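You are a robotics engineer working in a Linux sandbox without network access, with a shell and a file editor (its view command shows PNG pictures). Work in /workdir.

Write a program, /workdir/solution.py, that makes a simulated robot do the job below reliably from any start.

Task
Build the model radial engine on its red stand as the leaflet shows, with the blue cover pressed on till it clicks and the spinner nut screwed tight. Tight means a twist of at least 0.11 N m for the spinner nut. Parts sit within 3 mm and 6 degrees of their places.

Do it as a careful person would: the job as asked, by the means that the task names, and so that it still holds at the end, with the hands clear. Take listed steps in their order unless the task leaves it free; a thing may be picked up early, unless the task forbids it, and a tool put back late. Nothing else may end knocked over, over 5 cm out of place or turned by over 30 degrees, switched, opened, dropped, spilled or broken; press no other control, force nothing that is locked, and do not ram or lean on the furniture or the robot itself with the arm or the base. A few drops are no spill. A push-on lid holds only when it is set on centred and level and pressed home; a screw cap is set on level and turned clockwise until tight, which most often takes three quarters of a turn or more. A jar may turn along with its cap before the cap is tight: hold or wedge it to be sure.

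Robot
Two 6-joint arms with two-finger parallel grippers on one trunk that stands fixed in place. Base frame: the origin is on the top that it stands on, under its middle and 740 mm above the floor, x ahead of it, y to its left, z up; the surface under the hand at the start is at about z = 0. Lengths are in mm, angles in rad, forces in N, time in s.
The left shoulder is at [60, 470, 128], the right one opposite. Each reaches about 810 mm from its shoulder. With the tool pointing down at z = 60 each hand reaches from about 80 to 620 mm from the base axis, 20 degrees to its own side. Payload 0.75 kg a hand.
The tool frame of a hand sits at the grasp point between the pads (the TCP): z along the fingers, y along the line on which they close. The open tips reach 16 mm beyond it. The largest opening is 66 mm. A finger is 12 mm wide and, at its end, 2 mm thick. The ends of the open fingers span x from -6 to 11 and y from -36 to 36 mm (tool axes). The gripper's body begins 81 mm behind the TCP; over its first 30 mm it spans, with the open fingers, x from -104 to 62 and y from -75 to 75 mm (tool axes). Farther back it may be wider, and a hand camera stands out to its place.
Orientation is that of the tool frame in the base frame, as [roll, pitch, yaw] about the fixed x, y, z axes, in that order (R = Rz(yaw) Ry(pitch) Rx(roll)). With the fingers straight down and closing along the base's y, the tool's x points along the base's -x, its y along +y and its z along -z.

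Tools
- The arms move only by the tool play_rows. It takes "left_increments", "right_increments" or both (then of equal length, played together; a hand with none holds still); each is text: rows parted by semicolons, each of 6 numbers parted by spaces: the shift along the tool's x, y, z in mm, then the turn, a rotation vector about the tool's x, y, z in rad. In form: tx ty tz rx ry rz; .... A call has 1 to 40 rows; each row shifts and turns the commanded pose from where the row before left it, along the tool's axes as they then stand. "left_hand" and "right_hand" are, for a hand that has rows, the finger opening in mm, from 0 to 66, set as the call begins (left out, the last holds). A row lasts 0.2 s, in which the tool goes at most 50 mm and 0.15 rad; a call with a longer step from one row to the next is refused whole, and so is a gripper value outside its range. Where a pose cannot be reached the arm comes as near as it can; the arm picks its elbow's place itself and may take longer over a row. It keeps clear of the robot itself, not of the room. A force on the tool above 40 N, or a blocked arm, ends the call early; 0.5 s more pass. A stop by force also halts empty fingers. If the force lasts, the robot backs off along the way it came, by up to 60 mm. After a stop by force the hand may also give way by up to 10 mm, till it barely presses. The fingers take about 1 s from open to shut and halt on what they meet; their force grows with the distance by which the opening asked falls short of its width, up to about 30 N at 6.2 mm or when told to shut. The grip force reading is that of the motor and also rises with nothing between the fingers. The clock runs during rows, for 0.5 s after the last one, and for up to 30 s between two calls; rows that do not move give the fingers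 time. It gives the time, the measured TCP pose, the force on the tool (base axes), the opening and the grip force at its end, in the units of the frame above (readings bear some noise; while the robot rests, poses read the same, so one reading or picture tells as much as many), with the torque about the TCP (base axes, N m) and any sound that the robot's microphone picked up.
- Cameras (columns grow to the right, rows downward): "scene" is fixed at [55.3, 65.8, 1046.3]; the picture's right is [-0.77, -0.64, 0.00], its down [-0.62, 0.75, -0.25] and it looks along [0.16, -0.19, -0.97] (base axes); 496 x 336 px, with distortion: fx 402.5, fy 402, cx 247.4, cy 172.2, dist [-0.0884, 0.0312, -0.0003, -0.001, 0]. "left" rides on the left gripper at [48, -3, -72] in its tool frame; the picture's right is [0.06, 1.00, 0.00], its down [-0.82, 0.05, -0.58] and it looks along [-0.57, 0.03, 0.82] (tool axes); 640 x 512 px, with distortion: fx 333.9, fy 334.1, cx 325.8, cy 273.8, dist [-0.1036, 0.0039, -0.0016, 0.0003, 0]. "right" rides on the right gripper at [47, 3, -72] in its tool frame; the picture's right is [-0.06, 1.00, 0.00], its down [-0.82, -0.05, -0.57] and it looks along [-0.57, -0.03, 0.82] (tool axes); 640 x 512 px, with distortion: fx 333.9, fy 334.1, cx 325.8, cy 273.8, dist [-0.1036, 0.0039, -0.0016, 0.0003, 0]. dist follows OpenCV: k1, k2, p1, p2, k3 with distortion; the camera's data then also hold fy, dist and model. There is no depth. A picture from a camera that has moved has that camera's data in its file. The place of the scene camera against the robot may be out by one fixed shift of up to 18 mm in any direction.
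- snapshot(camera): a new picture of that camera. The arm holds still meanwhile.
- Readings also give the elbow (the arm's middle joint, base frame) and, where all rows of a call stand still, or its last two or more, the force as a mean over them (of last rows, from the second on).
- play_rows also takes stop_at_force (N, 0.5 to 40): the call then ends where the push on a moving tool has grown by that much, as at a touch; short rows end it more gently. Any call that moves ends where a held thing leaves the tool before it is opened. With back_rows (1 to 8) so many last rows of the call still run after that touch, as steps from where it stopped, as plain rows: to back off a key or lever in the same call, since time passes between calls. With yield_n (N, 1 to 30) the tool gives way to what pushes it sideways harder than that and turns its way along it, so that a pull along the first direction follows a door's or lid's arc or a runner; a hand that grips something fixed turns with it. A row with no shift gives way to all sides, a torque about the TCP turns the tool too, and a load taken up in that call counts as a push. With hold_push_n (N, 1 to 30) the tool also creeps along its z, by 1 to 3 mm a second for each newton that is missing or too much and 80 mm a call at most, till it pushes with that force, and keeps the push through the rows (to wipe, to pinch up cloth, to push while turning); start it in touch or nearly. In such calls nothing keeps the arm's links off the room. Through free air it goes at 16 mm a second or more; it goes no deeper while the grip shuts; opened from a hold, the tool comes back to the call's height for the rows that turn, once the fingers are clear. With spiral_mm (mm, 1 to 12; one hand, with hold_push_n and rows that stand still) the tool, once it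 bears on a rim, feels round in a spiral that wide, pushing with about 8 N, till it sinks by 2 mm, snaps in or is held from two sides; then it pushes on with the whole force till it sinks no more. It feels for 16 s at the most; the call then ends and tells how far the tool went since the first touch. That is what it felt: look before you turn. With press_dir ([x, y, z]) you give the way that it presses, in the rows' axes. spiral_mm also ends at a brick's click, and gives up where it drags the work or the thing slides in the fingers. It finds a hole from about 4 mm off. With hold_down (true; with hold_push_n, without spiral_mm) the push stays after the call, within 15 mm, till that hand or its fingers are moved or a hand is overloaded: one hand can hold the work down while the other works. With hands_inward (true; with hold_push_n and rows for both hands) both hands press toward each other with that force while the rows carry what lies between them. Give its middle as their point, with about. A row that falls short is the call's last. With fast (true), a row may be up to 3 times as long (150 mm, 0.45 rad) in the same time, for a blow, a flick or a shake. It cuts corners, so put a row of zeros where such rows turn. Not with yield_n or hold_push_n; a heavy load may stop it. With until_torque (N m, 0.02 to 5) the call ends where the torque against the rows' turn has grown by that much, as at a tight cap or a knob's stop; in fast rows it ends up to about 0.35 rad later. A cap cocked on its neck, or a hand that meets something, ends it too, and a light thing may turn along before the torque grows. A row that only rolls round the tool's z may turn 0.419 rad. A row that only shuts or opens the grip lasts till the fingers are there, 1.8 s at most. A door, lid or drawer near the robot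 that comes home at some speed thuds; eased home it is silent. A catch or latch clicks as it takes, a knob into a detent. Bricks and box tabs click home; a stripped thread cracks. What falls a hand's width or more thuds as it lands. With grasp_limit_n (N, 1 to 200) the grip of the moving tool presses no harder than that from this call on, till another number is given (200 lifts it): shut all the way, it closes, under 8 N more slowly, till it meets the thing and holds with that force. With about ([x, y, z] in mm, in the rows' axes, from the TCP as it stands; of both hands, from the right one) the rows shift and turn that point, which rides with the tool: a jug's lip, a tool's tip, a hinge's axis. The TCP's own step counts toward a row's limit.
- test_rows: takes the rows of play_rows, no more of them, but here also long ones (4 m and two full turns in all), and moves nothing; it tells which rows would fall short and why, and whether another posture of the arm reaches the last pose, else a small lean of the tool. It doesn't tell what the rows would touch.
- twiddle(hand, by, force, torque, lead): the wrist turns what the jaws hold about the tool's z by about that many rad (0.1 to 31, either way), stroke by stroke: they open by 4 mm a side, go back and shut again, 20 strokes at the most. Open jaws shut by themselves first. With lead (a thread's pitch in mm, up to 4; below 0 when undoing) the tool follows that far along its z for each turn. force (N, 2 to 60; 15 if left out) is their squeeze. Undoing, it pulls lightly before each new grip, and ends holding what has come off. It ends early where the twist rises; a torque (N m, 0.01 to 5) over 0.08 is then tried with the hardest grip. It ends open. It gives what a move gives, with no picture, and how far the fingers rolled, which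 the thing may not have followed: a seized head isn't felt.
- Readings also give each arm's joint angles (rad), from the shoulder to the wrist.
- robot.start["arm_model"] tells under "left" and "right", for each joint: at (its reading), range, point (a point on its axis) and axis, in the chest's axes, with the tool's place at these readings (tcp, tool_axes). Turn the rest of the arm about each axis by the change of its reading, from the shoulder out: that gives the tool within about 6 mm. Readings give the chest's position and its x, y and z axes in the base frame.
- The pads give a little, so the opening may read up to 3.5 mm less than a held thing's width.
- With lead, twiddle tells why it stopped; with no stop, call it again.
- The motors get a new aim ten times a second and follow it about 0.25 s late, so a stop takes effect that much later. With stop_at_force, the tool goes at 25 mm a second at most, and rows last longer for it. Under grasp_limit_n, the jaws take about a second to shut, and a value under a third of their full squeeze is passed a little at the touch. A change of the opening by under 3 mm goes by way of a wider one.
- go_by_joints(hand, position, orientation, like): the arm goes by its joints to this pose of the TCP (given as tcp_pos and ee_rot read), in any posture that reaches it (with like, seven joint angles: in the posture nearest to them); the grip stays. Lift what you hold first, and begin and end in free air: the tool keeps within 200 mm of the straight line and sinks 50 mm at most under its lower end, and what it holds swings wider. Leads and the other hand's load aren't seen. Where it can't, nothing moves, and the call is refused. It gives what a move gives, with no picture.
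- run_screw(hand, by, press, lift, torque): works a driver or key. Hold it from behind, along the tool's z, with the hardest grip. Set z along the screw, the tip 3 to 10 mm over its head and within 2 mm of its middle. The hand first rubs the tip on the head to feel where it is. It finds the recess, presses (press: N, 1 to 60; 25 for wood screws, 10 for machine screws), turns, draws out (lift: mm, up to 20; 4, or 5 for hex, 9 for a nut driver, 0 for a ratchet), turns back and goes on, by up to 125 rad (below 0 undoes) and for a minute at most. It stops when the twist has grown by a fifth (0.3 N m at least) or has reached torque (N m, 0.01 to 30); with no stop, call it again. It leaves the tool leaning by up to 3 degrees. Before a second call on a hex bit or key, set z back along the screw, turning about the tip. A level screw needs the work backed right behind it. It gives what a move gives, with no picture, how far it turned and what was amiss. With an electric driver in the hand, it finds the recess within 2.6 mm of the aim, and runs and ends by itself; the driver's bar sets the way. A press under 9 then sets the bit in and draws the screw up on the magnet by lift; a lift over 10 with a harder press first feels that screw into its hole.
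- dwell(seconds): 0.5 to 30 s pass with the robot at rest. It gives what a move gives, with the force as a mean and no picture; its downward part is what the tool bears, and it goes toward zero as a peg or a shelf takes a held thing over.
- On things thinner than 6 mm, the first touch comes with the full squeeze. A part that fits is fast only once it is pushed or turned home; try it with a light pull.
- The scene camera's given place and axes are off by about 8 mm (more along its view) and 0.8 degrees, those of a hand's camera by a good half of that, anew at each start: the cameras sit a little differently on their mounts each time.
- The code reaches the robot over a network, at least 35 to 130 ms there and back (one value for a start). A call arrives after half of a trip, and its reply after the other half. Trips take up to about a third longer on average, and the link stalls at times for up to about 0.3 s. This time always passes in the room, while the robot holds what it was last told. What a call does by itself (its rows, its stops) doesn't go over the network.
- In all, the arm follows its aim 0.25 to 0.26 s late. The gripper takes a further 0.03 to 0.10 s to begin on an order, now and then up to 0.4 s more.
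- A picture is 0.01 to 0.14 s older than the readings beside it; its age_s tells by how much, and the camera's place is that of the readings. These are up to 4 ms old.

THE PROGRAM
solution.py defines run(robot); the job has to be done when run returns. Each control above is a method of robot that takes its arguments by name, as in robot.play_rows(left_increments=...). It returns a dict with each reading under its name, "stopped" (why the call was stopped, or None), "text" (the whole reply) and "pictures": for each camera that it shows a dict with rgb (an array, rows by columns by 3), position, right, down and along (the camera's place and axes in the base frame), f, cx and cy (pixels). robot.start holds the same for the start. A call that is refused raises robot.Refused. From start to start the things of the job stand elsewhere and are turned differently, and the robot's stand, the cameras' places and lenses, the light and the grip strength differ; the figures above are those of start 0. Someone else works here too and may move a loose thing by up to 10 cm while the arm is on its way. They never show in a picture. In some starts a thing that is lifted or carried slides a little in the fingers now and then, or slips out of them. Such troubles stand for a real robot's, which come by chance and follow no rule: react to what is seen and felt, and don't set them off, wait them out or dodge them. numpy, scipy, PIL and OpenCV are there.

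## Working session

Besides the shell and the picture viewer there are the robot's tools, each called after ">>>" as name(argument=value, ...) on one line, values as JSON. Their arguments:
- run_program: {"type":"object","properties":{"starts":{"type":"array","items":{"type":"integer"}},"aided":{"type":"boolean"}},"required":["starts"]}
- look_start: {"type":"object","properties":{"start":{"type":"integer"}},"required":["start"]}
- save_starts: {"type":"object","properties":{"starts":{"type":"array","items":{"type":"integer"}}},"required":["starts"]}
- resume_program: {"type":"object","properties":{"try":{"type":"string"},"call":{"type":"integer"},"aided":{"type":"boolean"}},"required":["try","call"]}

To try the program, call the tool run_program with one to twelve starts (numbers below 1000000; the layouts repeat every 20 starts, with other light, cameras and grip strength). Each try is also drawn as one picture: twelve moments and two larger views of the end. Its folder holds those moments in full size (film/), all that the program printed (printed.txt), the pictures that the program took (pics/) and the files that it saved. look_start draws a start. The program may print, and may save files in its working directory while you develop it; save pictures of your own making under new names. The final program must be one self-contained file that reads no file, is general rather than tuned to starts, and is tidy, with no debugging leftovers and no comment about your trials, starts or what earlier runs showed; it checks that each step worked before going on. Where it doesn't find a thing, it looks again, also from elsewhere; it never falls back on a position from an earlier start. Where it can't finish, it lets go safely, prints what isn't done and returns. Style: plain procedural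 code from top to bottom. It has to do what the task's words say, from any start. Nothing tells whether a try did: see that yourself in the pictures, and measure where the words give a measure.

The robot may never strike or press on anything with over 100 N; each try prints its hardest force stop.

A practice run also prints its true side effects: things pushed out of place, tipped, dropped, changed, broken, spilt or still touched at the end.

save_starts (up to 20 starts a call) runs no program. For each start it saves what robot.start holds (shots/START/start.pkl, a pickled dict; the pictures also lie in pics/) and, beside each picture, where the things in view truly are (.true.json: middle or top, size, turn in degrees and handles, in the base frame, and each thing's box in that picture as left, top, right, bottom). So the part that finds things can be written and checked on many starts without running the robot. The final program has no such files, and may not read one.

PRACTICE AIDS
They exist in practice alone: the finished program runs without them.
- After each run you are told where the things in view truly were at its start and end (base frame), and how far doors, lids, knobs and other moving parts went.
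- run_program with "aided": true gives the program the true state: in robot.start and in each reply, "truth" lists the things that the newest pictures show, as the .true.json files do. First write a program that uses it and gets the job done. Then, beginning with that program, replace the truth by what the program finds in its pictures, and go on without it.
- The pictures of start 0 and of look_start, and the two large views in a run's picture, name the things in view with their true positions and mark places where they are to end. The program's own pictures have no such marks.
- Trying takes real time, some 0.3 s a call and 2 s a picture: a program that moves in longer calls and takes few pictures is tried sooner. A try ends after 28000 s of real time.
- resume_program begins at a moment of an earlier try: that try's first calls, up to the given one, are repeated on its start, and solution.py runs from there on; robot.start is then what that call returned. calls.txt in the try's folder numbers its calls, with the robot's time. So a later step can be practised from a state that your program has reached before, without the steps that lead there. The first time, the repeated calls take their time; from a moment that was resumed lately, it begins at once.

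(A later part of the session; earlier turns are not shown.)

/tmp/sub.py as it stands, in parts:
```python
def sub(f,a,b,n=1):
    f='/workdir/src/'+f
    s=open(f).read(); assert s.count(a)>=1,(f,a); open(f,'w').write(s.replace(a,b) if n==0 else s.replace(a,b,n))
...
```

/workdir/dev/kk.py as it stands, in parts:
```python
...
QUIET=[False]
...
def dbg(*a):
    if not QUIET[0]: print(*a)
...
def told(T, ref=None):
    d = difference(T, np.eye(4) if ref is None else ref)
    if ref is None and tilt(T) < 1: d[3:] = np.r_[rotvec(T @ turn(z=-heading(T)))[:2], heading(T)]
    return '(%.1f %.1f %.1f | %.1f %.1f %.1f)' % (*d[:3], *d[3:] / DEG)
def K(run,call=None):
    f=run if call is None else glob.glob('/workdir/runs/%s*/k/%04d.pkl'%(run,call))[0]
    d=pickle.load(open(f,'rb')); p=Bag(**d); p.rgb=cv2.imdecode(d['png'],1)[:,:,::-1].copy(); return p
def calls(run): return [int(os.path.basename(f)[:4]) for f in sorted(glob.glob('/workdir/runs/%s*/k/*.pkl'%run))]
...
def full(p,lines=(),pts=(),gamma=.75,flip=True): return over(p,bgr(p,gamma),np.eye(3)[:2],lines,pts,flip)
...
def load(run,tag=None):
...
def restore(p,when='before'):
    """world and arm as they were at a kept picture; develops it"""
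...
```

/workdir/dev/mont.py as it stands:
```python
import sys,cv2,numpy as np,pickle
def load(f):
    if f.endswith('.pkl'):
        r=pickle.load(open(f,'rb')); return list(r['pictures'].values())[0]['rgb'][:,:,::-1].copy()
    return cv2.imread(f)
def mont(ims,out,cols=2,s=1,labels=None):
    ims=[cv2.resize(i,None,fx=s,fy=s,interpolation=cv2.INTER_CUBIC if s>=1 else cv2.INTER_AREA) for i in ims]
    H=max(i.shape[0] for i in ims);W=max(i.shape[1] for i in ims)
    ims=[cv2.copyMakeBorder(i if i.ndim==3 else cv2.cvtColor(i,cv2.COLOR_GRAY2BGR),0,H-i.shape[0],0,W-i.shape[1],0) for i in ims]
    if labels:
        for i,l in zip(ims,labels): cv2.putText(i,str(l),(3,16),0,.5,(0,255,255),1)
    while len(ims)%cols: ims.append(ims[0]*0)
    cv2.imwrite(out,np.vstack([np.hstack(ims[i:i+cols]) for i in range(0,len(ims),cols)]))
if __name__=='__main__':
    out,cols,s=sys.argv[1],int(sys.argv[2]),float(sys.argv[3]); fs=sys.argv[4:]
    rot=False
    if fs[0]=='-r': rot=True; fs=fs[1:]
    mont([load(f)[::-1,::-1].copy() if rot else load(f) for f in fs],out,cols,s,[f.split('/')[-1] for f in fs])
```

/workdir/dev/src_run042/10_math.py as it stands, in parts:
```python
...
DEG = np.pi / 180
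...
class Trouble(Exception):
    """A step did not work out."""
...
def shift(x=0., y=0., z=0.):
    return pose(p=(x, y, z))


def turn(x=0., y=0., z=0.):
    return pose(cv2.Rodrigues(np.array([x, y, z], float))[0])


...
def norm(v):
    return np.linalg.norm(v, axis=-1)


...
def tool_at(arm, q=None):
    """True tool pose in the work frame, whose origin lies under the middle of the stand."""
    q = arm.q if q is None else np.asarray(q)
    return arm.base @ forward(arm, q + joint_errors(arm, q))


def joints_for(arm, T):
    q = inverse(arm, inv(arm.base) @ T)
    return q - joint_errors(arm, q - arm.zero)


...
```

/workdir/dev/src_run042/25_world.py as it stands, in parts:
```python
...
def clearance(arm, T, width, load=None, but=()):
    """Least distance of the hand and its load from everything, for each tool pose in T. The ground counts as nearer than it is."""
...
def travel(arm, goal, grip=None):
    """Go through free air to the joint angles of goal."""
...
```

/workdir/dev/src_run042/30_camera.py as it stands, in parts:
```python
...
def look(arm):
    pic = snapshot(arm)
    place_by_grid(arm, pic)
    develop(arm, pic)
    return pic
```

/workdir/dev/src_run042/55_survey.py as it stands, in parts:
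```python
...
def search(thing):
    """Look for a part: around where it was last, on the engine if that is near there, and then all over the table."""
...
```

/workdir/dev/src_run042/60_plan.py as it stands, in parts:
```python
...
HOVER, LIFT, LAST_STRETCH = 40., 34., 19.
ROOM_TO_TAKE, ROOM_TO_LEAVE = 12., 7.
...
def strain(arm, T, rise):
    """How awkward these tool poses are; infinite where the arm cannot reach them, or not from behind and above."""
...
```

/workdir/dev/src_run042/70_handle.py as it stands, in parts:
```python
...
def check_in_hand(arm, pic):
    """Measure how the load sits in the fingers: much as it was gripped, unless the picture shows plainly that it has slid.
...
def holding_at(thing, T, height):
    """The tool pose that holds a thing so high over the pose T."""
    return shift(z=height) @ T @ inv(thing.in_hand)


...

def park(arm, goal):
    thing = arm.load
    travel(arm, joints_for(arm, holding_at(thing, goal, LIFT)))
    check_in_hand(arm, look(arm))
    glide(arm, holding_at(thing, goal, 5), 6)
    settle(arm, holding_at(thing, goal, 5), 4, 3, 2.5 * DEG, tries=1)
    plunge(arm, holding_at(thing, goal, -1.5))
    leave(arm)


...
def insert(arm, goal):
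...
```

```bash
cd /workdir; ls runs/042_start263/ runs/042_start263/film; ls runs/042_start263/pics | sed -n 1,200p | tr '\n' ' '; sed -n 191,193p runs/042_start263/dbg.txt | cut -c1-200; sed -n 198,236p runs/042_start263/dbg.txt | grep -v reply | cut -c1-220; cat dev/kk.py
```

```text
runs/042_start263/:
calls.txt
dbg.txt
film
film.png
k
log.pkl
pics
printed.txt
solution.py
st

runs/042_start263/film:
00_0s.png
01_40s.png
02_101s.png
03_163s.png
04_234s.png
05_329s.png
06_406s.png
07_559s.png
08_778s.png
09_965s.png
10_1128s.png
11_1296s.png
000_left.json 000_left.png 000_right.json 000_right.png 000_scene.json 000_scene.png 006_left.json 006_left.png 010_left.json 010_left.png 014_left.json 014_left.png 018_left.json 018_left.png 022_left.json 022_left.png 025_left.json 025_left.png 029_left.json 029_left.png 034_right.json 034_right.png 038_right.json 038_right.png 042_right.json 042_right.png 045_right.json 045_right.png 049_right.json 049_right.png 053_right.json 053_right.png 056_right.json 056_right.png 060_right.json 060_right.png 068_right.json 068_right.png 073_right.json 073_right.png 077_right.json 077_right.png 082_right.json 082_right.png 089_right.json 089_right.png 094_left.json 094_left.png 106_left.json 106_left.png 109_left.json 109_left.png 125_left.json 125_left.png 131_left.json 131_left.png 135_left.json 135_left.png 145_left.json 145_left.png 148_left.json 148_left.png 158_left.json 158_left.png 165_left.json 165_left.png 168_left.json 168_left.png 177_left.json 177_left.png 181_left.json 181_left.png 189_left.json 189_left.png 194_right.json 194_right.png 203_right.json 203_right.png 207_right.json 207_right.png 224_right.json 224_right.png 231_right.json 231_right.png 235_left.json 235_left.png 244_left.json 244_left.png 247_left.json 247_left.png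 255_left.json 255_left.png 261_left.json 261_left.png 265_left.json 265_left.png 274_left.json 274_left.png 277_left.json 277_left.png 288_left.json 288_left.png 294_left.json 294_left.png 297_left.json 297_left.png 306_left.json 306_left.png 309_left.json 309_left.png 315_left.json 315_left.png 322_left.json 322_left.png 325_left.json 325_left.png 335_left.json 335_left.png 339_left.json 339_left.png 348_left.json 348_left.png 353_right.json 353_right.png 356_right.json 356_right.png 361_left.json 361_left.png 368_left.json 368_left.png 372_left.json 372_left.png 380_left.json 380_left.png 384_right.json 384_right.png 397_left.json 397_left.png 400_left.json 400_left.png 403_left.json 403_left.png 406_left.json 406_left.png 416_left.json 416_left.png 420_left.json 420_left.png 427_left.json 427_left.png 432_right.json 432_right.png 440_right.json 440_right.png 443_right.json 443_right.png 455_right.json 455_right.png 459_right.json 459_right.png 465_right.json 465_right.png 471_right.json 471_right.png 474_right.json 474_right.png 481_right.json 481_right.png 485_right.json 485_right.png 491_right.json 491_right.png 494_right.json 494_right.png 498_right.json 498_right.png 504_right.json 504_right.png 508_right.json 508_right.png 517_right.json 517_right.png 521_right.json 521_right.png 524_right.json 524_right.png 531_right.json 531_right.png 535_right.json 535_right.png 540_right.json 540_right.png 546_right.json 546_right.png 549_right.json 549_right.png 557_right.json 557_right.png 560_right.json 560_right.png [302  521]    reply play_rows stopped in row 5 (left hand): the force on the tool passed its limit at 40 N (the readings are from after the stop); the commanded pose is now the measured one {'stops so
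[303  522]    reply go_by_joints stopped (left hand): the force on the tool passed its limit at 47 N (the readings are from after the stop); the commanded pose is now the measured one {'stops so far':
[304  525]    reply play_rows stopped in row 12 (left hand): the force on the tool passed its limit at 40 N (the readings are from after the stop); the commanded pose is now the measured one {'stops s
[309  531]    place finned cylinder (-115.1 -26.6 23.5 | -2.4 0.6 -89.7) moved (12.3 4.5 0.5 | -2.4 0.6 -2.1) 0.23 0.26 
[317  546]   spot finned cylinder [-101.64  -35.95   37.39] 0.68 0.55 0.79 (-101.8 -25.4 22.9 | -73.3 65.0 -66.4)
[317  546] MOVE left finned cylinder (-101.8 -25.4 23.2 | -71.7 65.4 -65.4) park (-110.0 150.0 23.2 | -29.6 -110.4 110.4) 7.7 grip (0.0 -16.0 -3.1 | 69.3 69.3 -69.3)
[321  560]    place finned cylinder (-102.9 -25.4 21.2 | -73.1 63.0 -67.3) moved (-1.1 -0.1 -2.0 | -2.6 -1.1 0.6) 0.55 0.87 
[323  565]    at grip [0.43 0.43 0.09]
[324  566]    shut 55.4 32.6
[328  571]    in hand  (0.6 -0.1 -1.2 | -1.9 -1.2 -0.9) 0.46 0.75 [0.4  0.41] w 55.4 
[332  584]    in hand  (0.9 0.1 -1.0 | -2.2 -1.1 -1.1) 0.45 0.82 [0.4  0.42] w 55.1 
[339  593]    place finned cylinder (-108.8 147.6 21.8 | -26.1 -111.4 106.7) moved (0.7 -0.5 -1.4 | 3.1 2.6 -0.3) 0.54 0.90 
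[339  593] MOVE right finned cylinder (-108.8 147.6 23.2 | -29.7 -110.3 110.3) park (-140.0 -60.0 23.0 | 0.0 0.0 -150.0) 4.2 grip (0.0 -10.3 12.7 | 50.0 -0.0 90.0)
[343  608]    place finned cylinder (-108.9 147.6 21.9 | -25.2 -110.8 107.3) moved (-0.1 0.0 -1.3 | 2.7 3.3 0.3) 0.58 0.86 
"""tools for the pictures kept by debug builds"""
import sys,glob,pickle,os
sys.path.insert(0,'/workdir/dev')
_src=''.join(open(f).read() for f in sorted(glob.glob('/workdir/src/[0-9]*.py')))
exec(compile(_src,'src','exec'))
from mont import mont
np.set_printoptions(precision=2, suppress=True, linewidth=190)
QUIET=[False]
STEPS = ([('exhaust', 0)] + [('cylinder', slot) for slot in (0, 1, 6, 2, 5, 3, 4)] + [(name, 0) for name in ('cover', 'ignition', 'housing', 'propeller', 'spacer', 'nut')])
def dbg(*a):
    if not QUIET[0]: print(*a)
def keep(*a): pass
def truth_near(*a): return ''
def told(T, ref=None):
    d = difference(T, np.eye(4) if ref is None else ref)
    if ref is None and tilt(T) < 1: d[3:] = np.r_[rotvec(T @ turn(z=-heading(T)))[:2], heading(T)]
    return '(%.1f %.1f %.1f | %.1f %.1f %.1f)' % (*d[:3], *d[3:] / DEG)
def K(run,call=None):
    f=run if call is None else glob.glob('/workdir/runs/%s*/k/%04d.pkl'%(run,call))[0]
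    d=pickle.load(open(f,'rb')); p=Bag(**d); p.rgb=cv2.imdecode(d['png'],1)[:,:,::-1].copy(); return p
def calls(run): return [int(os.path.basename(f)[:4]) for f in sorted(glob.glob('/workdir/runs/%s*/k/*.pkl'%run))]
def bgr(p,gamma=.75): return (255*(np.clip(p.rgb,0,255)/255)**gamma).astype('u1')[:,:,::-1].copy()
def zoom(p,X,half,s,lines=(),gamma=.75,flip=True,pts=(),uv=None):
    u,v=project(p,np.array(X,float)) if uv is None else uv; u0,v0=int(u-half),int(v-half)
    M=np.array([[s,0,-u0*s+(s-1)/2],[0,s,-v0*s+(s-1)/2]],float)
    im=cv2.warpAffine(bgr(p,gamma),M,(int(2*half*s),int(2*half*s)),flags=cv2.INTER_CUBIC)
    return over(p,im,M,lines,pts,flip)
def over(p,im,M,lines,pts,flip):
    for L in lines:
        col=(0,255,255)
        if isinstance(L,tuple): L,col=L
        uv=project(p,np.array(L,float))@M[:,:2].T+M[:,2]
        cv2.polylines(im,[np.int32(np.clip(uv,-1e5,1e5)*16)],False,col,1,cv2.LINE_AA,4)
    for L in pts:
        col=(0,0,255)
        if isinstance(L,tuple): L,col=L
        L=np.array(L,float)
        for uv in (project(p,L) if L.shape[1]==3 else L)@M[:,:2].T+M[:,2]:
            cv2.circle(im,tuple(np.int32(np.clip(uv,-1e5,1e5)*16).tolist()),8,col,-1,cv2.LINE_AA,4)
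    return im[::-1,::-1].copy() if flip else im
def full(p,lines=(),pts=(),gamma=.75,flip=True): return over(p,bgr(p,gamma),np.eye(3)[:2],lines,pts,flip)
def circ(c,r,z,n=64):
    a=np.linspace(0,2*np.pi,n+1); return np.c_[c[0]+r*np.cos(a),c[1]+r*np.sin(a),np.full(n+1,z)]
def plane(p,O,U,V,ur,vr,s,gamma=.7,step=5):
    us=np.arange(ur[0],ur[1],1/s); vs=np.arange(vr[1],vr[0],-1/s)
    X=np.array(O,float)+us[None,:,None]*np.array(U,float)+vs[:,None,None]*np.array(V,float)
    uv=project(p,X).astype('f4')
    im=cv2.remap(bgr(p,gamma),uv[...,0],uv[...,1],cv2.INTER_CUBIC)
    if step:
      for u in range(int(np.ceil(ur[0]/step))*step,int(ur[1])+1,step):
        for v in range(int(np.ceil(vr[0]/step))*step,int(vr[1])+1,step):
            cv2.circle(im,(int(round((u-ur[0])*s)),int(round((vr[1]-v)*s))),1,(0,0,255),-1)
        cv2.putText(im,str(u),(int((u-ur[0])*s)-8,im.shape[0]-3),0,.35,(0,255,255),1)
      for v in range(int(np.ceil(vr[0]/step))*step,int(vr[1])+1,step): cv2.putText(im,str(v),(1,int((vr[1]-v)*s)+4),0,.35,(0,255,255),1)
    return im
if __name__=='__main__' and sys.argv[0].endswith('kk.py'):
    run=sys.argv[1]; cs=[int(c) for c in sys.argv[4:]] or calls(run)
    mont([full(K(run,c)) for c in cs],'/workdir/v/a.png',int(sys.argv[2]),float(sys.argv[3]),cs)
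def old_pics():
    out={}
    for k,p in pickle.load(open('/workdir/dev/pics4.pkl','rb')).items():
        out[k]=Bag(rgb=np.float32(p['rgb']),K=p['K'],dist=p['D'],camera=pose(p['R'],p['c']),truth=p.get('truth'))
    return out
RUNS=sorted(os.path.basename(d) for d in glob.glob('/workdir/runs/01[01]_start*'))
def init():
    make_world()
def centre_of(run):
    n=int(run.split('start')[1])%20
    l=[l for l in open('/workdir/truth_all.txt') if 'crankcase' in l][n]
    return np.array([float(v) for v in l.split('[')[1].split(',')[:2]]+[0])
def kind_named(n): return ([k for k in vars(S.kinds).values() if k.name==n] or [None])[0]
def truth_of(p,C):
    out=[]
    for t in p.truth:
        k=kind_named(t['name'])
        if k is None or k is S.kinds.crankcase: continue
        mid=(k.corners.min(0)+k.corners.max(0))/2
        out.append(Bag(kind=k,centre=np.array(t['centre'])-C,yaw=t['yaw']*DEG,tilt=t['tilt']*DEG,mid=mid,pose=shift(*(np.array(t['centre'])-C))@turn(z=t['yaw']*DEG)@shift(*-mid)))
    return out
def load(run,tag=None):
    out=[]
    for c in calls(run):
        d=pickle.load(open('/workdir/runs/%s/k/%04d.pkl'%(run,c),'rb'))
        if tag is None or d['tag'].startswith(tag):
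            p=K(run,c); p.run=run
            p.hand=Bag(lens=Bag(K=p.K,dist=p.dist,size=(512,640)),mount=p.mount,name=p.arm)
            p.free=past_fingers(p.hand,p.width); out.append(p)
    return out
MATC=np.float32([62,95,76])
def prep(P):
    for arm in ('left','right'):
        m=[np.median(p.rgb[(p.green>0)&(p.free>0)],0) for p in P if p.arm==arm and p.tag=='survey' and ((p.green>0)&(p.free>0)).sum()>5000]
        for p in P:
            if p.arm==arm:
                p.mat=np.median(m,0); p.tones=cv2.GaussianBlur(p.rgb,(0,0),.6)*np.float32(MATC/p.mat); p.things=[]
    return P
def drawfit(p,thing,T,half=None,size=380,extra=()):
    X,a=outline(thing.kind,apply(inv(T),p.camera[:3,3]),500); X=apply(T,X); sh=unobstructed(p,X,thing,S.things)
    c=apply(T,(thing.kind.corners.min(0)+thing.kind.corners.max(0))/2)
    half=half or int(min(thing.kind.radius,70)*1.25*334/norm(c-p.camera[:3,3]))
    u,v=project(p,c); s=size/2/half; M=np.array([[s,0,-(u-half)*s],[0,s,-(v-half)*s]])
    im=cv2.warpAffine(bgr(p,.65),M,(size,size),flags=cv2.INTER_CUBIC)
    for Y,col in [(X[sh],(0,255,255))]+list(extra):
      for uv in project(p,Y)@M[:,:2].T+M[:,2]: cv2.circle(im,tuple(np.int32(np.clip(uv,-1e4,1e4)*16).tolist()),9,col,-1,cv2.LINE_AA,4)
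    return im[::-1,::-1].copy()
def close_sets(run):
    P=prep(load(run)); C=centre_of(run); out=[]
    for tag in dict.fromkeys(p.tag for p in P if p.tag.startswith('close')):
        ps=[p for p in P if p.tag==tag]; name=' '.join(tag.split()[1:-2]); xy=np.array(tag.split()[-2:],float)
        tr=[t for t in truth_of(ps[-1],C) if t.kind.name==name and norm(t.pose[:2,3]-xy)<6]
        if tr: out.append((tr[0],ps))
    return P,out
def restore(p,when='before'):
    """world and arm as they were at a kept picture; develops it"""
    if not hasattr(S,'kinds'): make_world()
    for t,d in zip(S.things,getattr(p,when)): vars(t).update({k:(v.copy() if isinstance(v,np.ndarray) else v) for k,v in d.items()})
    side=1 if p.arm=='left' else -1
    arm=Bag(name=p.arm,side=side,shoulder=SHOULDER*[1,side,1],drift=np.zeros(6),given_mount=p.given,lens=Bag(K=p.K,dist=p.dist,size=(512,640)),green=p.green,q=p.q,width=p.width)
    set_model(arm,p.model); arm.drift=joints_for(arm,p.camera@inv(arm.mount))-p.q
    arm.load=([t for t in S.things if t.held] or [None])[0]
    p.free=past_fingers(arm,p.width); rgb=p.rgb; develop(arm,p); p.rgb=rgb
    S.arms=[arm]
    return arm
def true_off(p,kind,T,C):
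    c=apply(T,kind.middle); same=[(np.array(t['centre'])-C,t['yaw'],t['tilt']) for t in p.truth if t['name']==kind.name]
    if not same: return None
    x,yaw,tl=min(same,key=lambda s:norm(s[0]-c)); return x-c,wrap(yaw-heading(T)/DEG,360),tl
def C_of(run):
    for c in calls(run)[:12]:
        for t in K(run,c).truth:
            if t['name']=='engine project board': return np.r_[t['centre'][:2],0]+[38,0,0]
```

```bash
cd /workdir; cat > /tmp/g.py <<'E'
import sys; sys.path.insert(0,'/workdir/dev')
from kk import *
run='042_start263'
print([c for c in calls(run) if 280<c<320])
mont([full(K(run,c)) for c in (288,297,301,309)],'/workdir/v/a.png',2,.8,[288,297,301,309])
import pickle
L=pickle.load(open('/workdir/runs/%s/log.pkl'%run,'rb'))
print(type(L),len(L))
for i in range(296,310):
    e=L[i-1] if isinstance(L,list) else None
    try:
        print(i,[ (k,(v if not isinstance(v,(dict,str)) else (str(v)[:400]))) for k,v in (e.items() if isinstance(e,dict) else enumerate(e))][:8])
    except Exception as x: print(x)
E
./py /tmp/g.py | cut -c1-900; cat src/dbg.py | sed -n 1,78p
```

```text
[285, 288, 297, 301, 309, 314, 317]
<class 'tuple'> 2
'NoneType' object is not iterable
'NoneType' object is not iterable
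'NoneType' object is not iterable
'NoneType' object is not iterable
'NoneType' object is not iterable
'NoneType' object is not iterable
'NoneType' object is not iterable
'NoneType' object is not iterable
'NoneType' object is not iterable
'NoneType' object is not iterable
'NoneType' object is not iterable
'NoneType' object is not iterable
'NoneType' object is not iterable
'NoneType' object is not iterable


import pickle as _pk, time as _tm, os as _os
np.set_printoptions(precision=2, suppress=True, linewidth=200)
_D = Bag(pics=[], t0=_tm.process_time(), truth=None, sim=0, n=0, calls=0, log=[], aims=[], C=None)
def dbg(*a):
    print('[%d %4.0f]' % (_D.calls, _D.sim), *a, file=open('dbg.txt', 'a'))
def told(T, ref=None):
    d = difference(T, np.eye(4) if ref is None else ref)
    if ref is None and tilt(T) < 1: d[3:] = np.r_[rotvec(T @ turn(z=-heading(T)))[:2], heading(T)]
    return '(%.1f %.1f %.1f | %.1f %.1f %.1f)' % (*d[:3], *d[3:] / DEG)
def keep(arm, pic):
    _D.n += 1
    flush_pics(1)
    png = cv2.imencode('.jpg', pic.rgb[:, :, ::-1], [cv2.IMWRITE_JPEG_QUALITY, 97, cv2.IMWRITE_JPEG_SAMPLING_FACTOR, cv2.IMWRITE_JPEG_SAMPLING_FACTOR_444])[1]
    _D.pics.append((dict(n=_D.n, call=_D.calls, arm=arm.name, truth=_D.truth, stand=arm.stand.copy(), given=arm.given_mount, model=arm.model.copy(), tag=getattr(S, 'tag', ''),
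                         png=png, before=world_state(), green=getattr(arm, 'green', None)), pic))
def world_state():
    return [{k: v for k, v in vars(t).items() if k != 'kind'} for t in S.things]
def flush_pics(more=0):
    if not more: _pk.dump((_D.log, _D.aims + [[a.aim for a in S.arms]]), open('log.pkl', 'wb'))
    _os.makedirs('k', exist_ok=True)
    while _D.pics:
        d, pic = _D.pics.pop(0)
        d.update({k: v for k, v in vars(pic).items() if not (isinstance(v, np.ndarray) and v.size > 5000)})
        d['after'] = world_state()
        _pk.dump(d, open('k/%04d.pkl' % d['call'], 'wb'))
def save_state(tag):
    _os.makedirs('st', exist_ok=True)
    if not _os.path.exists('st/views.pkl'):
        _pk.dump([Bag(**{**vars(v), 'names': cv2.imencode('.png', v.names)[1]}) for v in S.views], open('st/views.pkl', 'wb'))
    _pk.dump(([{k: v for k, v in vars(a).items() if k != 'load'} for a in S.arms], world_state(), S.cover_fast, _D.C, tag), open('st/%04d.pkl' % _D.calls, 'wb'))
    dbg('STATE', tag, 'cpu %.0f' % (_tm.process_time() - _D.t0))
def load_state(robot, folder, n):
    S.robot, S.settles = robot, []
    make_world()
    arms, things, S.cover_fast, _D.C, tag = _pk.load(open('%s/st/%04d.pkl' % (folder, n), 'rb'))
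    S.arms = [Bag(load=None, **a) for a in arms]
    for t, d in zip(S.things, things):
        vars(t).update(d)
        if t.pose is not None: t.pose = pose(Rotation.from_matrix(t.pose[:3, :3]).as_matrix(), t.pose[:3, 3])
    S.views = _pk.load(open(folder + '/st/views.pkl', 'rb'))
    for v in S.views: v.names = cv2.imdecode(v.names, 0)
    _D.calls = n
    return tag
_call = call
def call(control, **args):
    flush_pics(1)
    _D.aims.append([getattr(a, 'aim', np.zeros(6)).copy() for a in S.arms])
    r = _call(control, **args)
    _D.calls += 1; _D.sim = r.get('time_s', _D.sim); _D.truth = r.get('truth', _D.truth)
    for t in _D.truth or []:
        if t['name'] == 'engine project board' and _D.C is None: _D.C = np.r_[t['centre'][:2], 0] + [38, 0, 0]
    for arm in S.arms:
        if arm.name + '_force' in r: _D.log.append((_D.calls, _D.sim, arm.name, control, getattr(S, 'tag', ''), arm.q.copy(), np.array(r[arm.name + '_force'] + r[arm.name + '_ft_torque']), arm.width, arm.squeeze))
    _D.last = r
    odd = {k: v for k, v in r.items() if not k.startswith(('left_', 'right_', 'chest', 'left joints', 'right joints')) and k not in ('stopped', 'text', 'time_s', 'truth', 'pictures', 'taken')}
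    if odd or r['stopped']: dbg('   reply', control, r['stopped'], odd)
    return r
def truth_near(kind, T):
    if not _D.truth or _D.C is None: return ''
    c = apply(T, kind.middle)
    same = [(np.array(t['centre']) - _D.C, t['yaw'], t['tilt']) for t in _D.truth if t['name'] == kind.name]
    if not same: return 'T:unseen'
    p, yaw, tl = min(same, key=lambda s: norm(s[0] - c))
    eng = [t for t in _D.truth if t['name'] == 'crankcase']
    return 'T:%+.0f %+.0f %+.0f z%d y%d t%d' % (*(p - c), p[2], yaw, tl) + (' E%d %d %d' % (*(np.array(eng[0]['centre']) - _D.C)[:2], eng[0]['yaw'] + 90) if eng else '')
_run = run
def run(robot):
    try: _run(robot)
    finally:
        dbg('END', 'cpu %.0f' % (_tm.process_time() - _D.t0)); flush_pics()
def resume_from(folder, n, then=None):
    global set_up, take_stock
    def set_up(robot):
        dbg('RESUMED', load_state(robot, '/workdir/runs/' + folder, n))
        if then: then()
    def take_stock(): pass
```

View /workdir/v/a.png

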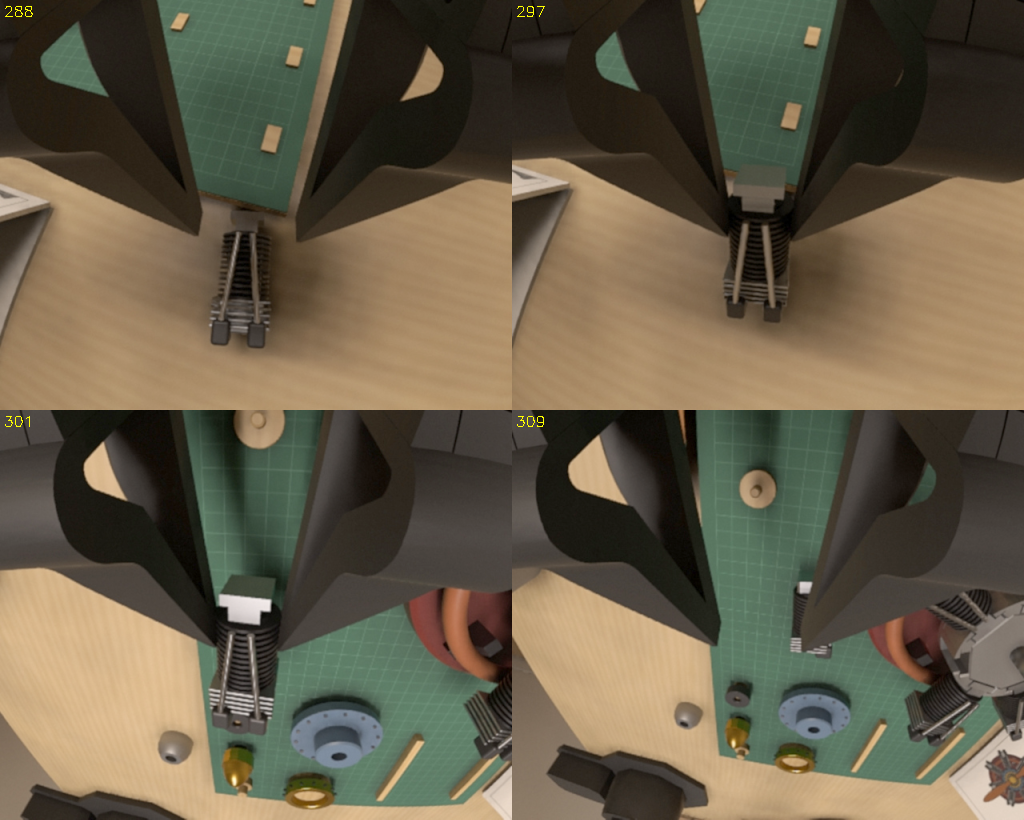

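```bash
cd /workdir; cat > /tmp/g.py <<'E'
import sys; sys.path.insert(0,'/workdir/dev')
from kk import *
run='042_start263'
import pickle
L,A=pickle.load(open('/workdir/runs/%s/log.pkl'%run,'rb'))
p=K(run,301); arm=restore(p,'after')
th=arm.load
for e in L:
    if 296<=e[0]<=308 and e[2]=='left':
        T=tool_at(arm,e[5]); print(e[0],e[3],told(T),'F',e[6][:3],'w',e[7],'clear %.1f'%clearance(arm,T,22,but=[th]))
goal=shift(-140,-30,23)@turn(z=-90*DEG)
for h in (LIFT,5,0):
    T=holding_at(th,goal,h); print(h,told(T),clearance(arm,T,th.gap+ROOM_TO_LEAVE,but=[th]),strain(arm,T[None],LIFT))
E
./py /tmp/g.py | cut -c1-300; cat src/60_plan.py | grep -v '# DBG'
```

```text
296 dwell (123.7 261.5 56.4 | -176.5 -17.7 -26.0) F [-0.4  0.  -9.2] w 22.1 clear 12.2
298 play_rows (-75.5 -13.1 180.2 | -11.9 -150.8 95.2) F [ 2.7 -0.5  5.6] w 21.8 clear 14.0
299 play_rows (-139.8 -7.2 65.0 | 88.0 -85.5 53.1) F [  4.1 -11.8  10.2] w 21.8 clear -17.0
300 dwell (-140.1 -7.2 65.1 | 87.9 -85.5 53.1) F [  3.1 -11.    9. ] w 21.8 clear -16.9
302 play_rows (-133.2 -6.5 68.8 | 89.2 -82.2 53.1) F [4.1 0.7 4.4] w 21.8 clear -16.7
303 go_by_joints (-130.9 -6.0 70.3 | 89.4 -80.9 53.0) F [3.1 0.4 3.7] w 21.8 clear -17.0
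304 play_rows (-127.7 -6.7 74.4 | 88.8 -78.9 53.2) F [1.  1.7 2.4] w 21.8 clear -16.7
305 play_rows (-127.7 -6.7 73.8 | 89.0 -79.3 53.3) F [-0.2  1.6 -9.8] w 21.8 clear -16.6
306 play_rows (-127.7 -7.4 74.7 | 89.0 -79.3 53.5) F [ 2.8 -1.5 -7.3] w 29.9 clear -15.9
307 play_rows (-126.3 29.0 97.4 | 88.1 -79.4 54.9) F [  6.6 -12.3  -7.4] w 29.9 clear 4.3
308 dwell (-126.4 29.2 97.8 | 88.1 -79.3 54.9) F [  6.7 -11.1  -7.7] w 29.9 clear 4.4
34.0 (-139.4 -5.9 62.8 | 89.7 -83.7 50.2) -18.485337966117356 [inf]
5 (-139.4 -5.9 33.8 | 89.7 -83.7 50.2) -47.485337966117356 [inf]
0 (-139.4 -5.9 28.8 | 89.7 -83.7 50.2) -52.485337966117356 [inf]


# ---------------------------------------------------------------- planning grips

TIP = shift(*-FINGERTIP)
HOVER, LIFT, LAST_STRETCH = 40., 34., 19.
ROOM_TO_TAKE, ROOM_TO_LEAVE = 12., 7.
DETOUR = 1.5


def grip(T, gap, cost, seating=False, aside=0.):
    """A tool pose in a part's frame, given by where the fingertips come; the part's width there; how much worse than
    the best the grip is; whether it can seat the part; and how far off the part's middle the open fingers stand."""
    return T @ shift(y=aside) @ TIP, gap, cost, seating, aside


def side_grips(gap, heights, yaws=(0,)):
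    return [grip(shift(z=height + 5 * abs(np.sin(lean))) @ upright(yaw, lean), gap,
                 ((lean - .1) / .7) ** 2 + 4 * yaw ** 2 + .15 * (height - heights[0]), abs(lean) < .75)
            for lean in np.arange(-50, 51, 10) * DEG for height in heights for yaw in yaws]


def toppled_grips(gap, height, leans=(62, 72, 82, 95, 110, 125, 150, 175)):
    return [grip(shift(z=height) @ upright(0, side * lean * DEG) @ shift(z=4), gap, 2) for lean in leans for side in (-1, 1)]


def blade_grips():
    """For a propeller whose hub is out of reach: near the end of a blade; or at its root, only to drag it off a wall."""
    return [grip(shift(x, 0, z) @ upright(yaw, lean * DEG), gap, cost + z / 5, aside=aside)
            for x, z, gap, cost, aside in [(105, 2, 20.2, 3, 0)] + [(20, z, 12.4, 2, side * 4.5) for z in (3, 5, 6.5) for side in (1, -1)]
            for yaw in (0, np.pi) for lean in (-15, 0, 15)]


def ring_grips():
    """Astride the tube, leaning out to clear the shaft; less deep where the ring lies on the ground."""
    return [grip(shift(0, -56.5, 5) @ turn(x=roll * DEG) @ upright(yaw, lean * DEG) @ shift(z=depth), 10, (lean / 15) ** 2 + 6 - depth, True)
            for roll, depth in ((10, 6), (20, 6), (30, 6), (10, 4), (8, 2.5)) for yaw in (0, np.pi) for lean in (-15, 0, 15)]


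def cylinder_grips():
    """Across the barrel, with the camera over the foot and not behind the shaft to seat it; and from end to end, to roll it over."""
    across = [grip(shift(-8, 0, 0) @ turn(x=roll * DEG) @ upright(yaw, lean * DEG) @ shift(z=5), 23,
                   (wrap(roll, 180) / 30) ** 2 + ((lean - 12) / 35) ** 2 + .3 * (yaw != 0), abs(roll) < 90 and -10 < lean < 40 and yaw == 0)
              for roll in (-20, -10, 0, 10, 20, 180) for yaw in (np.pi, 0) for lean in (-48, -32, -24, -16, -8, 0, 8, 16, 24, 32, 48)]
    return across + [grip(turn(x=roll * DEG) @ upright(yaw), 56.6, 1) for roll in range(0, 360, 10) for yaw in (np.pi / 2, -np.pi / 2)]


def teach_handling(kinds):
    """For each kind: its grips, the turns that leave it the same, its seat on the engine, the point that goes
    in first, and its gates: the heights over the seat at which it meets something narrow, and how true it must be there."""
    round_about = 24
    for kind, holds, count, seat, gates in (
            (kinds.exhaust, ring_grips(), round_about, shift(z=33), [(6, .6)]),
            (kinds.cylinder, cylinder_grips(), 1, shift(53.4, 0, 57.5), [(18.5, .33)]),
            (kinds.cover, side_grips(31.8, [9.5]) + toppled_grips(63.8, 2.5, (118, 122)), round_about, shift(z=67.1), [(67.9, .9), (39.4, .35)]),
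            (kinds.ignition, side_grips(44.8, [1.6]), round_about, shift(z=73.9), [(12.6, .45)]),
            (kinds.housing, side_grips(32.5, [1.5]) + toppled_grips(32.5, 3), round_about, shift(z=86.7), [(48.3, .9), (19.8, .35)]),
            (kinds.propeller, side_grips(25.5, [2.5, 5, 8], (-.25, 0, .25)) + blade_grips(), 2,
             shift(z=106.8) @ turn(z=np.pi / 2), [(28.2, .35)]),
            (kinds.spacer, side_grips(22.7, [1.4]) + toppled_grips(22.7, 4), round_about, shift(z=118.8), [(16.2, .4)]),
            (kinds.nut, side_grips(25.8, [1.5]) + toppled_grips(25.8, 5), round_about, shift(z=133.3), [(2, .35)])):
        kind.grips = Bag(**dict(zip(('poses', 'gaps', 'costs', 'seating', 'asides'), map(np.array, zip(*holds)))))
        kind.seat, kind.gates = seat, gates
        kind.turns = np.array([turn(z=2 * np.pi * k / count) for k in range(count)])
        kind.nose = (-26.5, 0, -9) if kind is kinds.cylinder else (0, 0, 0)


def seen_free(X):
    """Whether some picture showed bare ground behind each of these points."""
    free = np.zeros(X.shape[:-1], bool)
    for pic in S.views:
        eye = pic.camera[:3, 3]
        behind = X + (X - eye) * (X[..., 2:] - MAT / 2) / (eye[2] - X[..., 2:])
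        free |= colour_at(pic, X) == np.where(off_board(behind) < 0, list(COLOURS).index('mat'), list(COLOURS).index('table'))
    return free


def strain(arm, T, rise):
    """How awkward these tool poses are; infinite where the arm cannot reach them, or not from behind and above."""
    q = joints_for(arm, T)
    able = within_reach(arm, T, q) & (T[..., 2, 2] < -.45)
    for other in (T @ shift(z=-HOVER), shift(z=rise) @ T):
        able &= within_reach(arm, other, joints_for(arm, other))
    cost = (np.arccos(np.clip(-T[..., 2, 2], -1, 1)) / .9) ** 2 + 2 * np.maximum(.9 - q[..., 2], 0) + .15 * q[..., 3] ** 2
    return np.where(able, cost, np.inf)


def elbow_room(arm, T, gap, room, thing):
    """The hand's clearance at each of these poses: on the way there, open, shut on the thing, and lifting it."""
    opening = min(gap + room, OPEN)
    stages = (T @ shift(z=-HOVER / 2), opening), (T, opening), (T, gap), (shift(z=LIFT * .7) @ T, gap)
    return np.minimum.reduce([clearance(arm, U, width, but=[thing]) for U, width in stages])


def crowding(arm, T, gap, room, thing):
    """How cramped the hand is at each of these poses; infinite where it doesn't fit."""
    spare = elbow_room(arm, T, gap, room, thing)
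    return np.where(spare > -1.2, .25 * np.maximum(4.5 - spare, 0) + 6 * (spare < .6), np.inf)


def visits(arm, thing, poses, room, rise, usable=True):
    """The cost of having the hand at the thing, for each of its poses (rows) and grips (columns)."""
    holds = thing.kind.grips
    T = poses[:, None] @ holds.poses
    cost = np.where(usable, strain(arm, T, rise), np.inf)
    for gap in np.unique(holds.gaps):
        rows, columns = np.nonzero(np.isfinite(cost) & (holds.gaps == gap))
        for first in range(0, len(rows), 60):
            some = rows[first:first + 60], columns[first:first + 60]
            cost[some] += crowding(arm, T[some], gap, room, thing)
    return cost


def taking(arm, thing):
    """Like visits, for picking the thing up. Unseen spots and grips that have failed count against."""
    kind = thing.kind
    poses = thing.pose @ kind.turns
    cost = visits(arm, thing, poses, ROOM_TO_TAKE, lift_for(thing))
    rows, columns = np.nonzero(np.isfinite(cost))
    T = poses[rows] @ kind.grips.poses[columns]
    if len(T) and not on_stand(thing):
        tips = np.array([(x, y, 16.) for x in (-2, 3, 8) for y in (-1, 1)]) * (kind.grips.gaps[columns, None, None] * [0, .5, 0] + [1, 7, 1])
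        cost[rows, columns] += 1.2 * (1 - seen_free(apply(T, tips)).mean(1))
    for failed in thing.failed:
        cost[rows, columns] += 2 * np.exp(-(norm(T[:, :3, :3] - failed[:3, :3]).sum(1) / 1.2) ** 2 - (norm((T - failed)[:, :3, 3]) / 40) ** 2)
    return cost


def lift_for(thing):
    """How far a thing must rise to come free of pegs, or of the engine if it is on it."""
    if not on_stand(thing):
        return LIFT
    return max(clear_height(thing.kind) + thing.kind.seat[2, 3] - thing.pose[2, 3], 10)


def clear_height(kind):
    """The height over its seat from which a part is let down."""
    return (kind.gates[0][0] if kind is S.kinds.cylinder else SHAFT_TOP - kind.seat[2, 3]) + 10


def laid(kind, lie):
    return shift(z=-apply(lie, kind.corners)[:, 2].min()) @ lie


def parking_places(thing, lie):
    """Places and headings at which the thing could be put down, to be taken again: on the mat, where those seen bare
    come first, and then on bare table."""
    kind, stand = thing.kind, S.arms[0].stand
    x, y = np.meshgrid(np.arange(-230, 80, 30.), np.arange(-360, 361, 30.))
    spots = np.c_[x.ravel(), y.ravel(), np.zeros(x.size)]
    spots[:, 2] = ground_height(spots)
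    around = spots[:, None] + np.vstack([circle(r, 2) for r in np.linspace(8, 62 if 50 < kind.radius < 70 else 40, 5)])
    on_mat, bare = off_board(spots) < -30, seen_free(around).mean(1) >= .97
    free = ((on_mat | bare & (off_board(around).min(1) > 0)) & (off_things(around + 10 * UP, [thing]).min(1) > 10)
            & (off_rests(around).min(1) > 0) & (norm(spots[:, :2] - S.engine.pose[:2, 3]) > STAND_RADIUS + 45))
    rank = norm(spots[:, :2] - [-60, 0]) + 1000 * ~bare + 2000 * ~on_mat
    places = np.array([shift(*spot) @ turn(z=yaw * DEG) for spot in spots[free][np.argsort(rank[free])][:90]
                       for yaw in range(0, 360, 30)]).reshape(-1, 4, 4)
    X = apply(places @ laid(kind, lie), kind.skin[::len(kind.skin) // 100 + 1])
    room = np.minimum.reduce([off_things(X, [thing]), off_things(X + 36 * UP, [thing]), off_furniture(X, stand),
                              off_rests(X) + 8, above_ground(X) + 10])
    return places[room.min(1) > 9]


def ways_to_lie(thing):
    """How a thing may be let go, and how it then lies. A toppled round part rights itself from a slant, the flat cover from a steep one."""
    kind, slant = thing.kind, min(tilt(thing.pose), 125 * DEG)
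    if slant < 45 * DEG or len(kind.turns) < 3:
        return [(lie, lie) for lie in (kind.lies[::2] + kind.odd_lies[:int(slant > 120 * DEG)] if slant > 45 * DEG else kind.lies[:1])]
    if kind is S.kinds.cover:
        return [(shift(x=side * 20) @ turn(y=side * 69 * DEG), np.eye(4)) for side in (1, -1)]
    return [pair for side in (1, -1) for pair in ((turn(y=side * 32 * DEG), np.eye(4)), (turn(y=side * slant),) * 2)]


def parking_table(thing):
    """Poses at which the thing may be let go and at which it then lies, and the cost of having a hand at them, by pose, arm and grip."""
    kind, holds, poses, costs = thing.kind, thing.kind.grips, [], []
    hands = [apply(G, np.vstack([fingers(min(gap + ROOM_TO_TAKE, OPEN)), S.body])) for G, gap in zip(holds.poses, holds.gaps)]
    for lies in ways_to_lie(thing):
        lies = np.array([laid(kind, lie) for lie in lies])
        base = np.where([[apply(lie, X)[:, 2].min() > 1 for X in hands] for lie in lies], holds.costs, np.inf)
        for place in parking_places(thing, lies[1])[:144]:
            poses.append(place @ lies)
            costs.append([strain(arm, poses[-1][:, None] @ holds.poses, LIFT) + base + (place[2, 3] < MAT) for arm in S.arms])
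    return np.array(poses), np.array(costs)


def move_of(thing, takes, which, goal, cost, parking):
    a, g = which
    holds = thing.kind.grips
    return Bag(arm=S.arms[a], thing=thing, turn=thing.kind.turns[np.argmin(takes[a, :, g])], grip=holds.poses[g], gap=holds.gaps[g],
               aside=holds.asides[g], goal=goal, cost=cost, parking=parking)


def best_of(cost):
    return np.unravel_index(np.argmin(cost), cost.shape)


def by_parking(thing, takes, seating):
    """The best move to a parking pose from which the thing gets to its seat in at most three more; None if there is none."""
    holds, checked = thing.kind.grips, set()
    poses, at = parking_table(thing)
    for _ in range(400 * bool(len(poses))):
        via = np.full_like(at[:, :, 0], np.inf)
        for _ in range(3):
            onward = at[:, :, 1] + np.minimum(seating, via.min(0))
            via = at[:, :, 0] + onward.min((1, 2), keepdims=True) + DETOUR
        total = via + takes.min(1)
        p, *first = best_of(total)
        if not np.isfinite(total.min()):
            break
        unchecked = {(p, 0, *first), (p, 1, *best_of(onward[p]))} - checked
        if not unchecked:
            return move_of(thing, takes, first, poses[p, 0], total.min(), True)
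        for p, when, a, g in unchecked:
            at[p, a, when, g] += crowding(S.arms[a], poses[p, when] @ holds.poses[g], holds.gaps[g], ROOM_TO_TAKE, thing)
        checked |= unchecked
    return None


def plan(things, seat):
    """The best next move to bring one of these like things to a seat: straight there, or to a parking pose first."""
    kind, moves = things[0].kind, []
    goals = seat @ kind.turns
    gives = np.array([visits(arm, things[0], S.engine.pose @ goals, ROOM_TO_LEAVE, clear_height(kind), kind.grips.seating) for arm in S.arms])
    seating = gives.min(1) + kind.grips.costs
    takes = [np.array([taking(arm, thing) for arm in S.arms]) for thing in things]
    for thing, take in zip(things, takes):
        cost = take.min(1) + seating
        a, g = best_of(cost)
        moves.append(move_of(thing, take, (a, g), goals[np.argmin(gives[a, :, g])], cost[a, g], False))
    for thing, take in sorted(zip(things, takes), key=lambda pair: (pair[1] + kind.grips.costs).min()):
        best = min(move.cost for move in moves)
        if best > seating.min() + DETOUR * (1.5 + thing.parked) and not any(move.parking for move in moves):
            moves += filter(None, [by_parking(thing, take, seating)])
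    return min(moves, key=lambda move: move.cost)
```

```bash
cd /workdir; cat > /tmp/e.py <<'E'
exec(open('/tmp/sub.py').read())
sub('70_handle.py','''def park(arm, goal):
    thing = arm.load
    travel(arm, joints_for(arm, holding_at(thing, goal, LIFT)))
    check_in_hand(arm, look(arm))
''','''def check_room(arm, goal):
    """Make sure that the hand stays off the ground if it puts the load down there as it is held."""
    thing = arm.load
    if clearance(arm, holding_at(thing, goal, 0), thing.gap + 1, but=[thing]) < -8:
        raise Trouble('the %s has slid too far in the fingers' % thing.kind.name)


def park(arm, goal):
    thing = arm.load
    check_room(arm, goal)
    travel(arm, joints_for(arm, holding_at(thing, goal, LIFT)))
    check_in_hand(arm, look(arm))
    check_room(arm, goal)
''')
E
cat /tmp/sub.py; python3 /tmp/e.py; grep -n "def park" -A12 src/70_handle.py
cat > /tmp/g.py <<'E'
import sys,re; sys.path.insert(0,'/workdir/dev')
from kk import *
QUIET[0]=True
for run in sorted(os.path.basename(d) for d in glob.glob('/workdir/runs/04[2]_start*')+glob.glob('/workdir/runs/039_start*')):
    goal=None; out=[]
    for l in open('/workdir/runs/%s/dbg.txt'%run):
        if ' MOVE ' in l:
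            m=re.search(r' park \(([^)]*)\)',l); goal=None
            if m:
                v=np.array(m.group(1).replace('|','').split(),float); r=v[3:]*DEG
                goal=shift(*v[:3])@(turn(r[0],r[1],0)@turn(z=r[2]) if norm(r[:2])<1 and abs(v[3])+abs(v[4])<57 else turn(*r))
                nm=l.split('MOVE')[1].split()[1:3]
        elif goal is not None and 'in hand' in l:
            c=int(l[1:].split()[0]); p=K(run,c); arm=restore(p,'after'); th=arm.load
            if th is None: continue
            arm.stand=p.stand
            out.append('%s %d %.1f'%(nm[0][:4],c,clearance(arm,holding_at(th,goal,0),th.gap+1,but=[th])))
        elif 'place' in l and out and goal is not None and c<int(l[1:].split()[0]) and out[-1].split()[1]==str(c) and int(l[1:].split()[0])-c<12: goal=None
    print(run,out)
E
./py /tmp/g.py | cut -c1-600
```

```text
def sub(f,a,b,n=1):
    f='/workdir/src/'+f
    s=open(f).read(); assert s.count(a)>=1,(f,a); open(f,'w').write(s.replace(a,b) if n==0 else s.replace(a,b,n))
def cut(f,a,b,new):
    """replace from the start of a up to (not including) b"""
    f='/workdir/src/'+f
    s=open(f).read(); i=s.index(a); j=s.index(b,i+1) if b else len(s); open(f,'w').write(s[:i]+new+s[j:])
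161:def park(arm, goal):
162-    thing = arm.load
163-    check_room(arm, goal)
164-    travel(arm, joints_for(arm, holding_at(thing, goal, LIFT)))
165-    check_in_hand(arm, look(arm))
166-    check_room(arm, goal)
167-    glide(arm, holding_at(thing, goal, 5), 6)
168-    settle(arm, holding_at(thing, goal, 5), 4, 3, 2.5 * DEG, tries=1)
169-    plunge(arm, holding_at(thing, goal, -1.5))
170-    leave(arm)
171-
172-
173-def check_hold(arm, goal, measured=True):
039_start232 ['finn 283 5.2', 'finn 287 5.2']
039_start233 []
039_start234 ['finn 215 4.7', 'finn 219 4.5']
039_start235 []
039_start236 ['finn 158 4.2', 'finn 161 4.1', 'finn 245 4.9', 'finn 248 4.6', 'finn 329 4.8', 'finn 333 4.7']
039_start237 ['finn 99 4.9', 'finn 102 4.9', 'finn 195 4.2', 'finn 198 4.2', 'finn 284 5.1', 'finn 287 5.7', 'finn 317 4.4', 'finn 320 4.2', 'finn 438 4.4', 'finn 441 4.5', 'finn 512 5.7', 'finn 515 5.6']
039_start238 ['finn 279 5.8', 'finn 282 5.8']
039_start239 []
039_start240 ['finn 220 4.7', 'finn 223 4.8', 'finn 272 4.6', 'finn 275 4.5', 'finn 326 5.0', 'finn 330 4.9']
039_start245 ['finn 287 5.9', 'finn 290 5.9']
039_start249 []
039_start251 ['finn 223 5.6', 'finn 226 5.5', 'finn 275 5.3', 'finn 279 5.2']
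042_start252 ['finn 256 5.0', 'finn 260 4.9']
042_start253 ['finn 224 4.7', 'finn 227 4.5']
042_start255 ['finn 257 4.7', 'finn 260 5.1', 'finn 307 5.0', 'finn 310 4.9']
042_start257 ['finn 142 4.5', 'finn 145 4.5', 'finn 229 4.5', 'finn 233 4.5', 'finn 283 4.3', 'finn 286 4.5']
042_start258 ['finn 286 6.4', 'finn 289 6.5']
042_start259 []
042_start260 ['finn 238 4.5', 'finn 241 4.4', 'finn 290 4.5', 'finn 293 4.5', 'finn 339 5.1', 'finn 343 5.0']
042_start262 []
042_start263 ['finn 151 4.6', 'finn 154 4.5', 'finn 297 -52.9', 'finn 301 -52.5', 'finn 328 5.0', 'finn 332 5.0', 'finn 373 2.0', 'finn 377 1.9']
042_start264 ['finn 158 4.4', 'finn 161 4.3', 'finn 236 4.2', 'finn 239 4.4']
042_start265 ['finn 270 3.1', 'finn 273 3.5']
042_start271 ['finn 226 6.5', 'finn 229 6.5', 'finn 277 5.1', 'finn 280 5.1']
```

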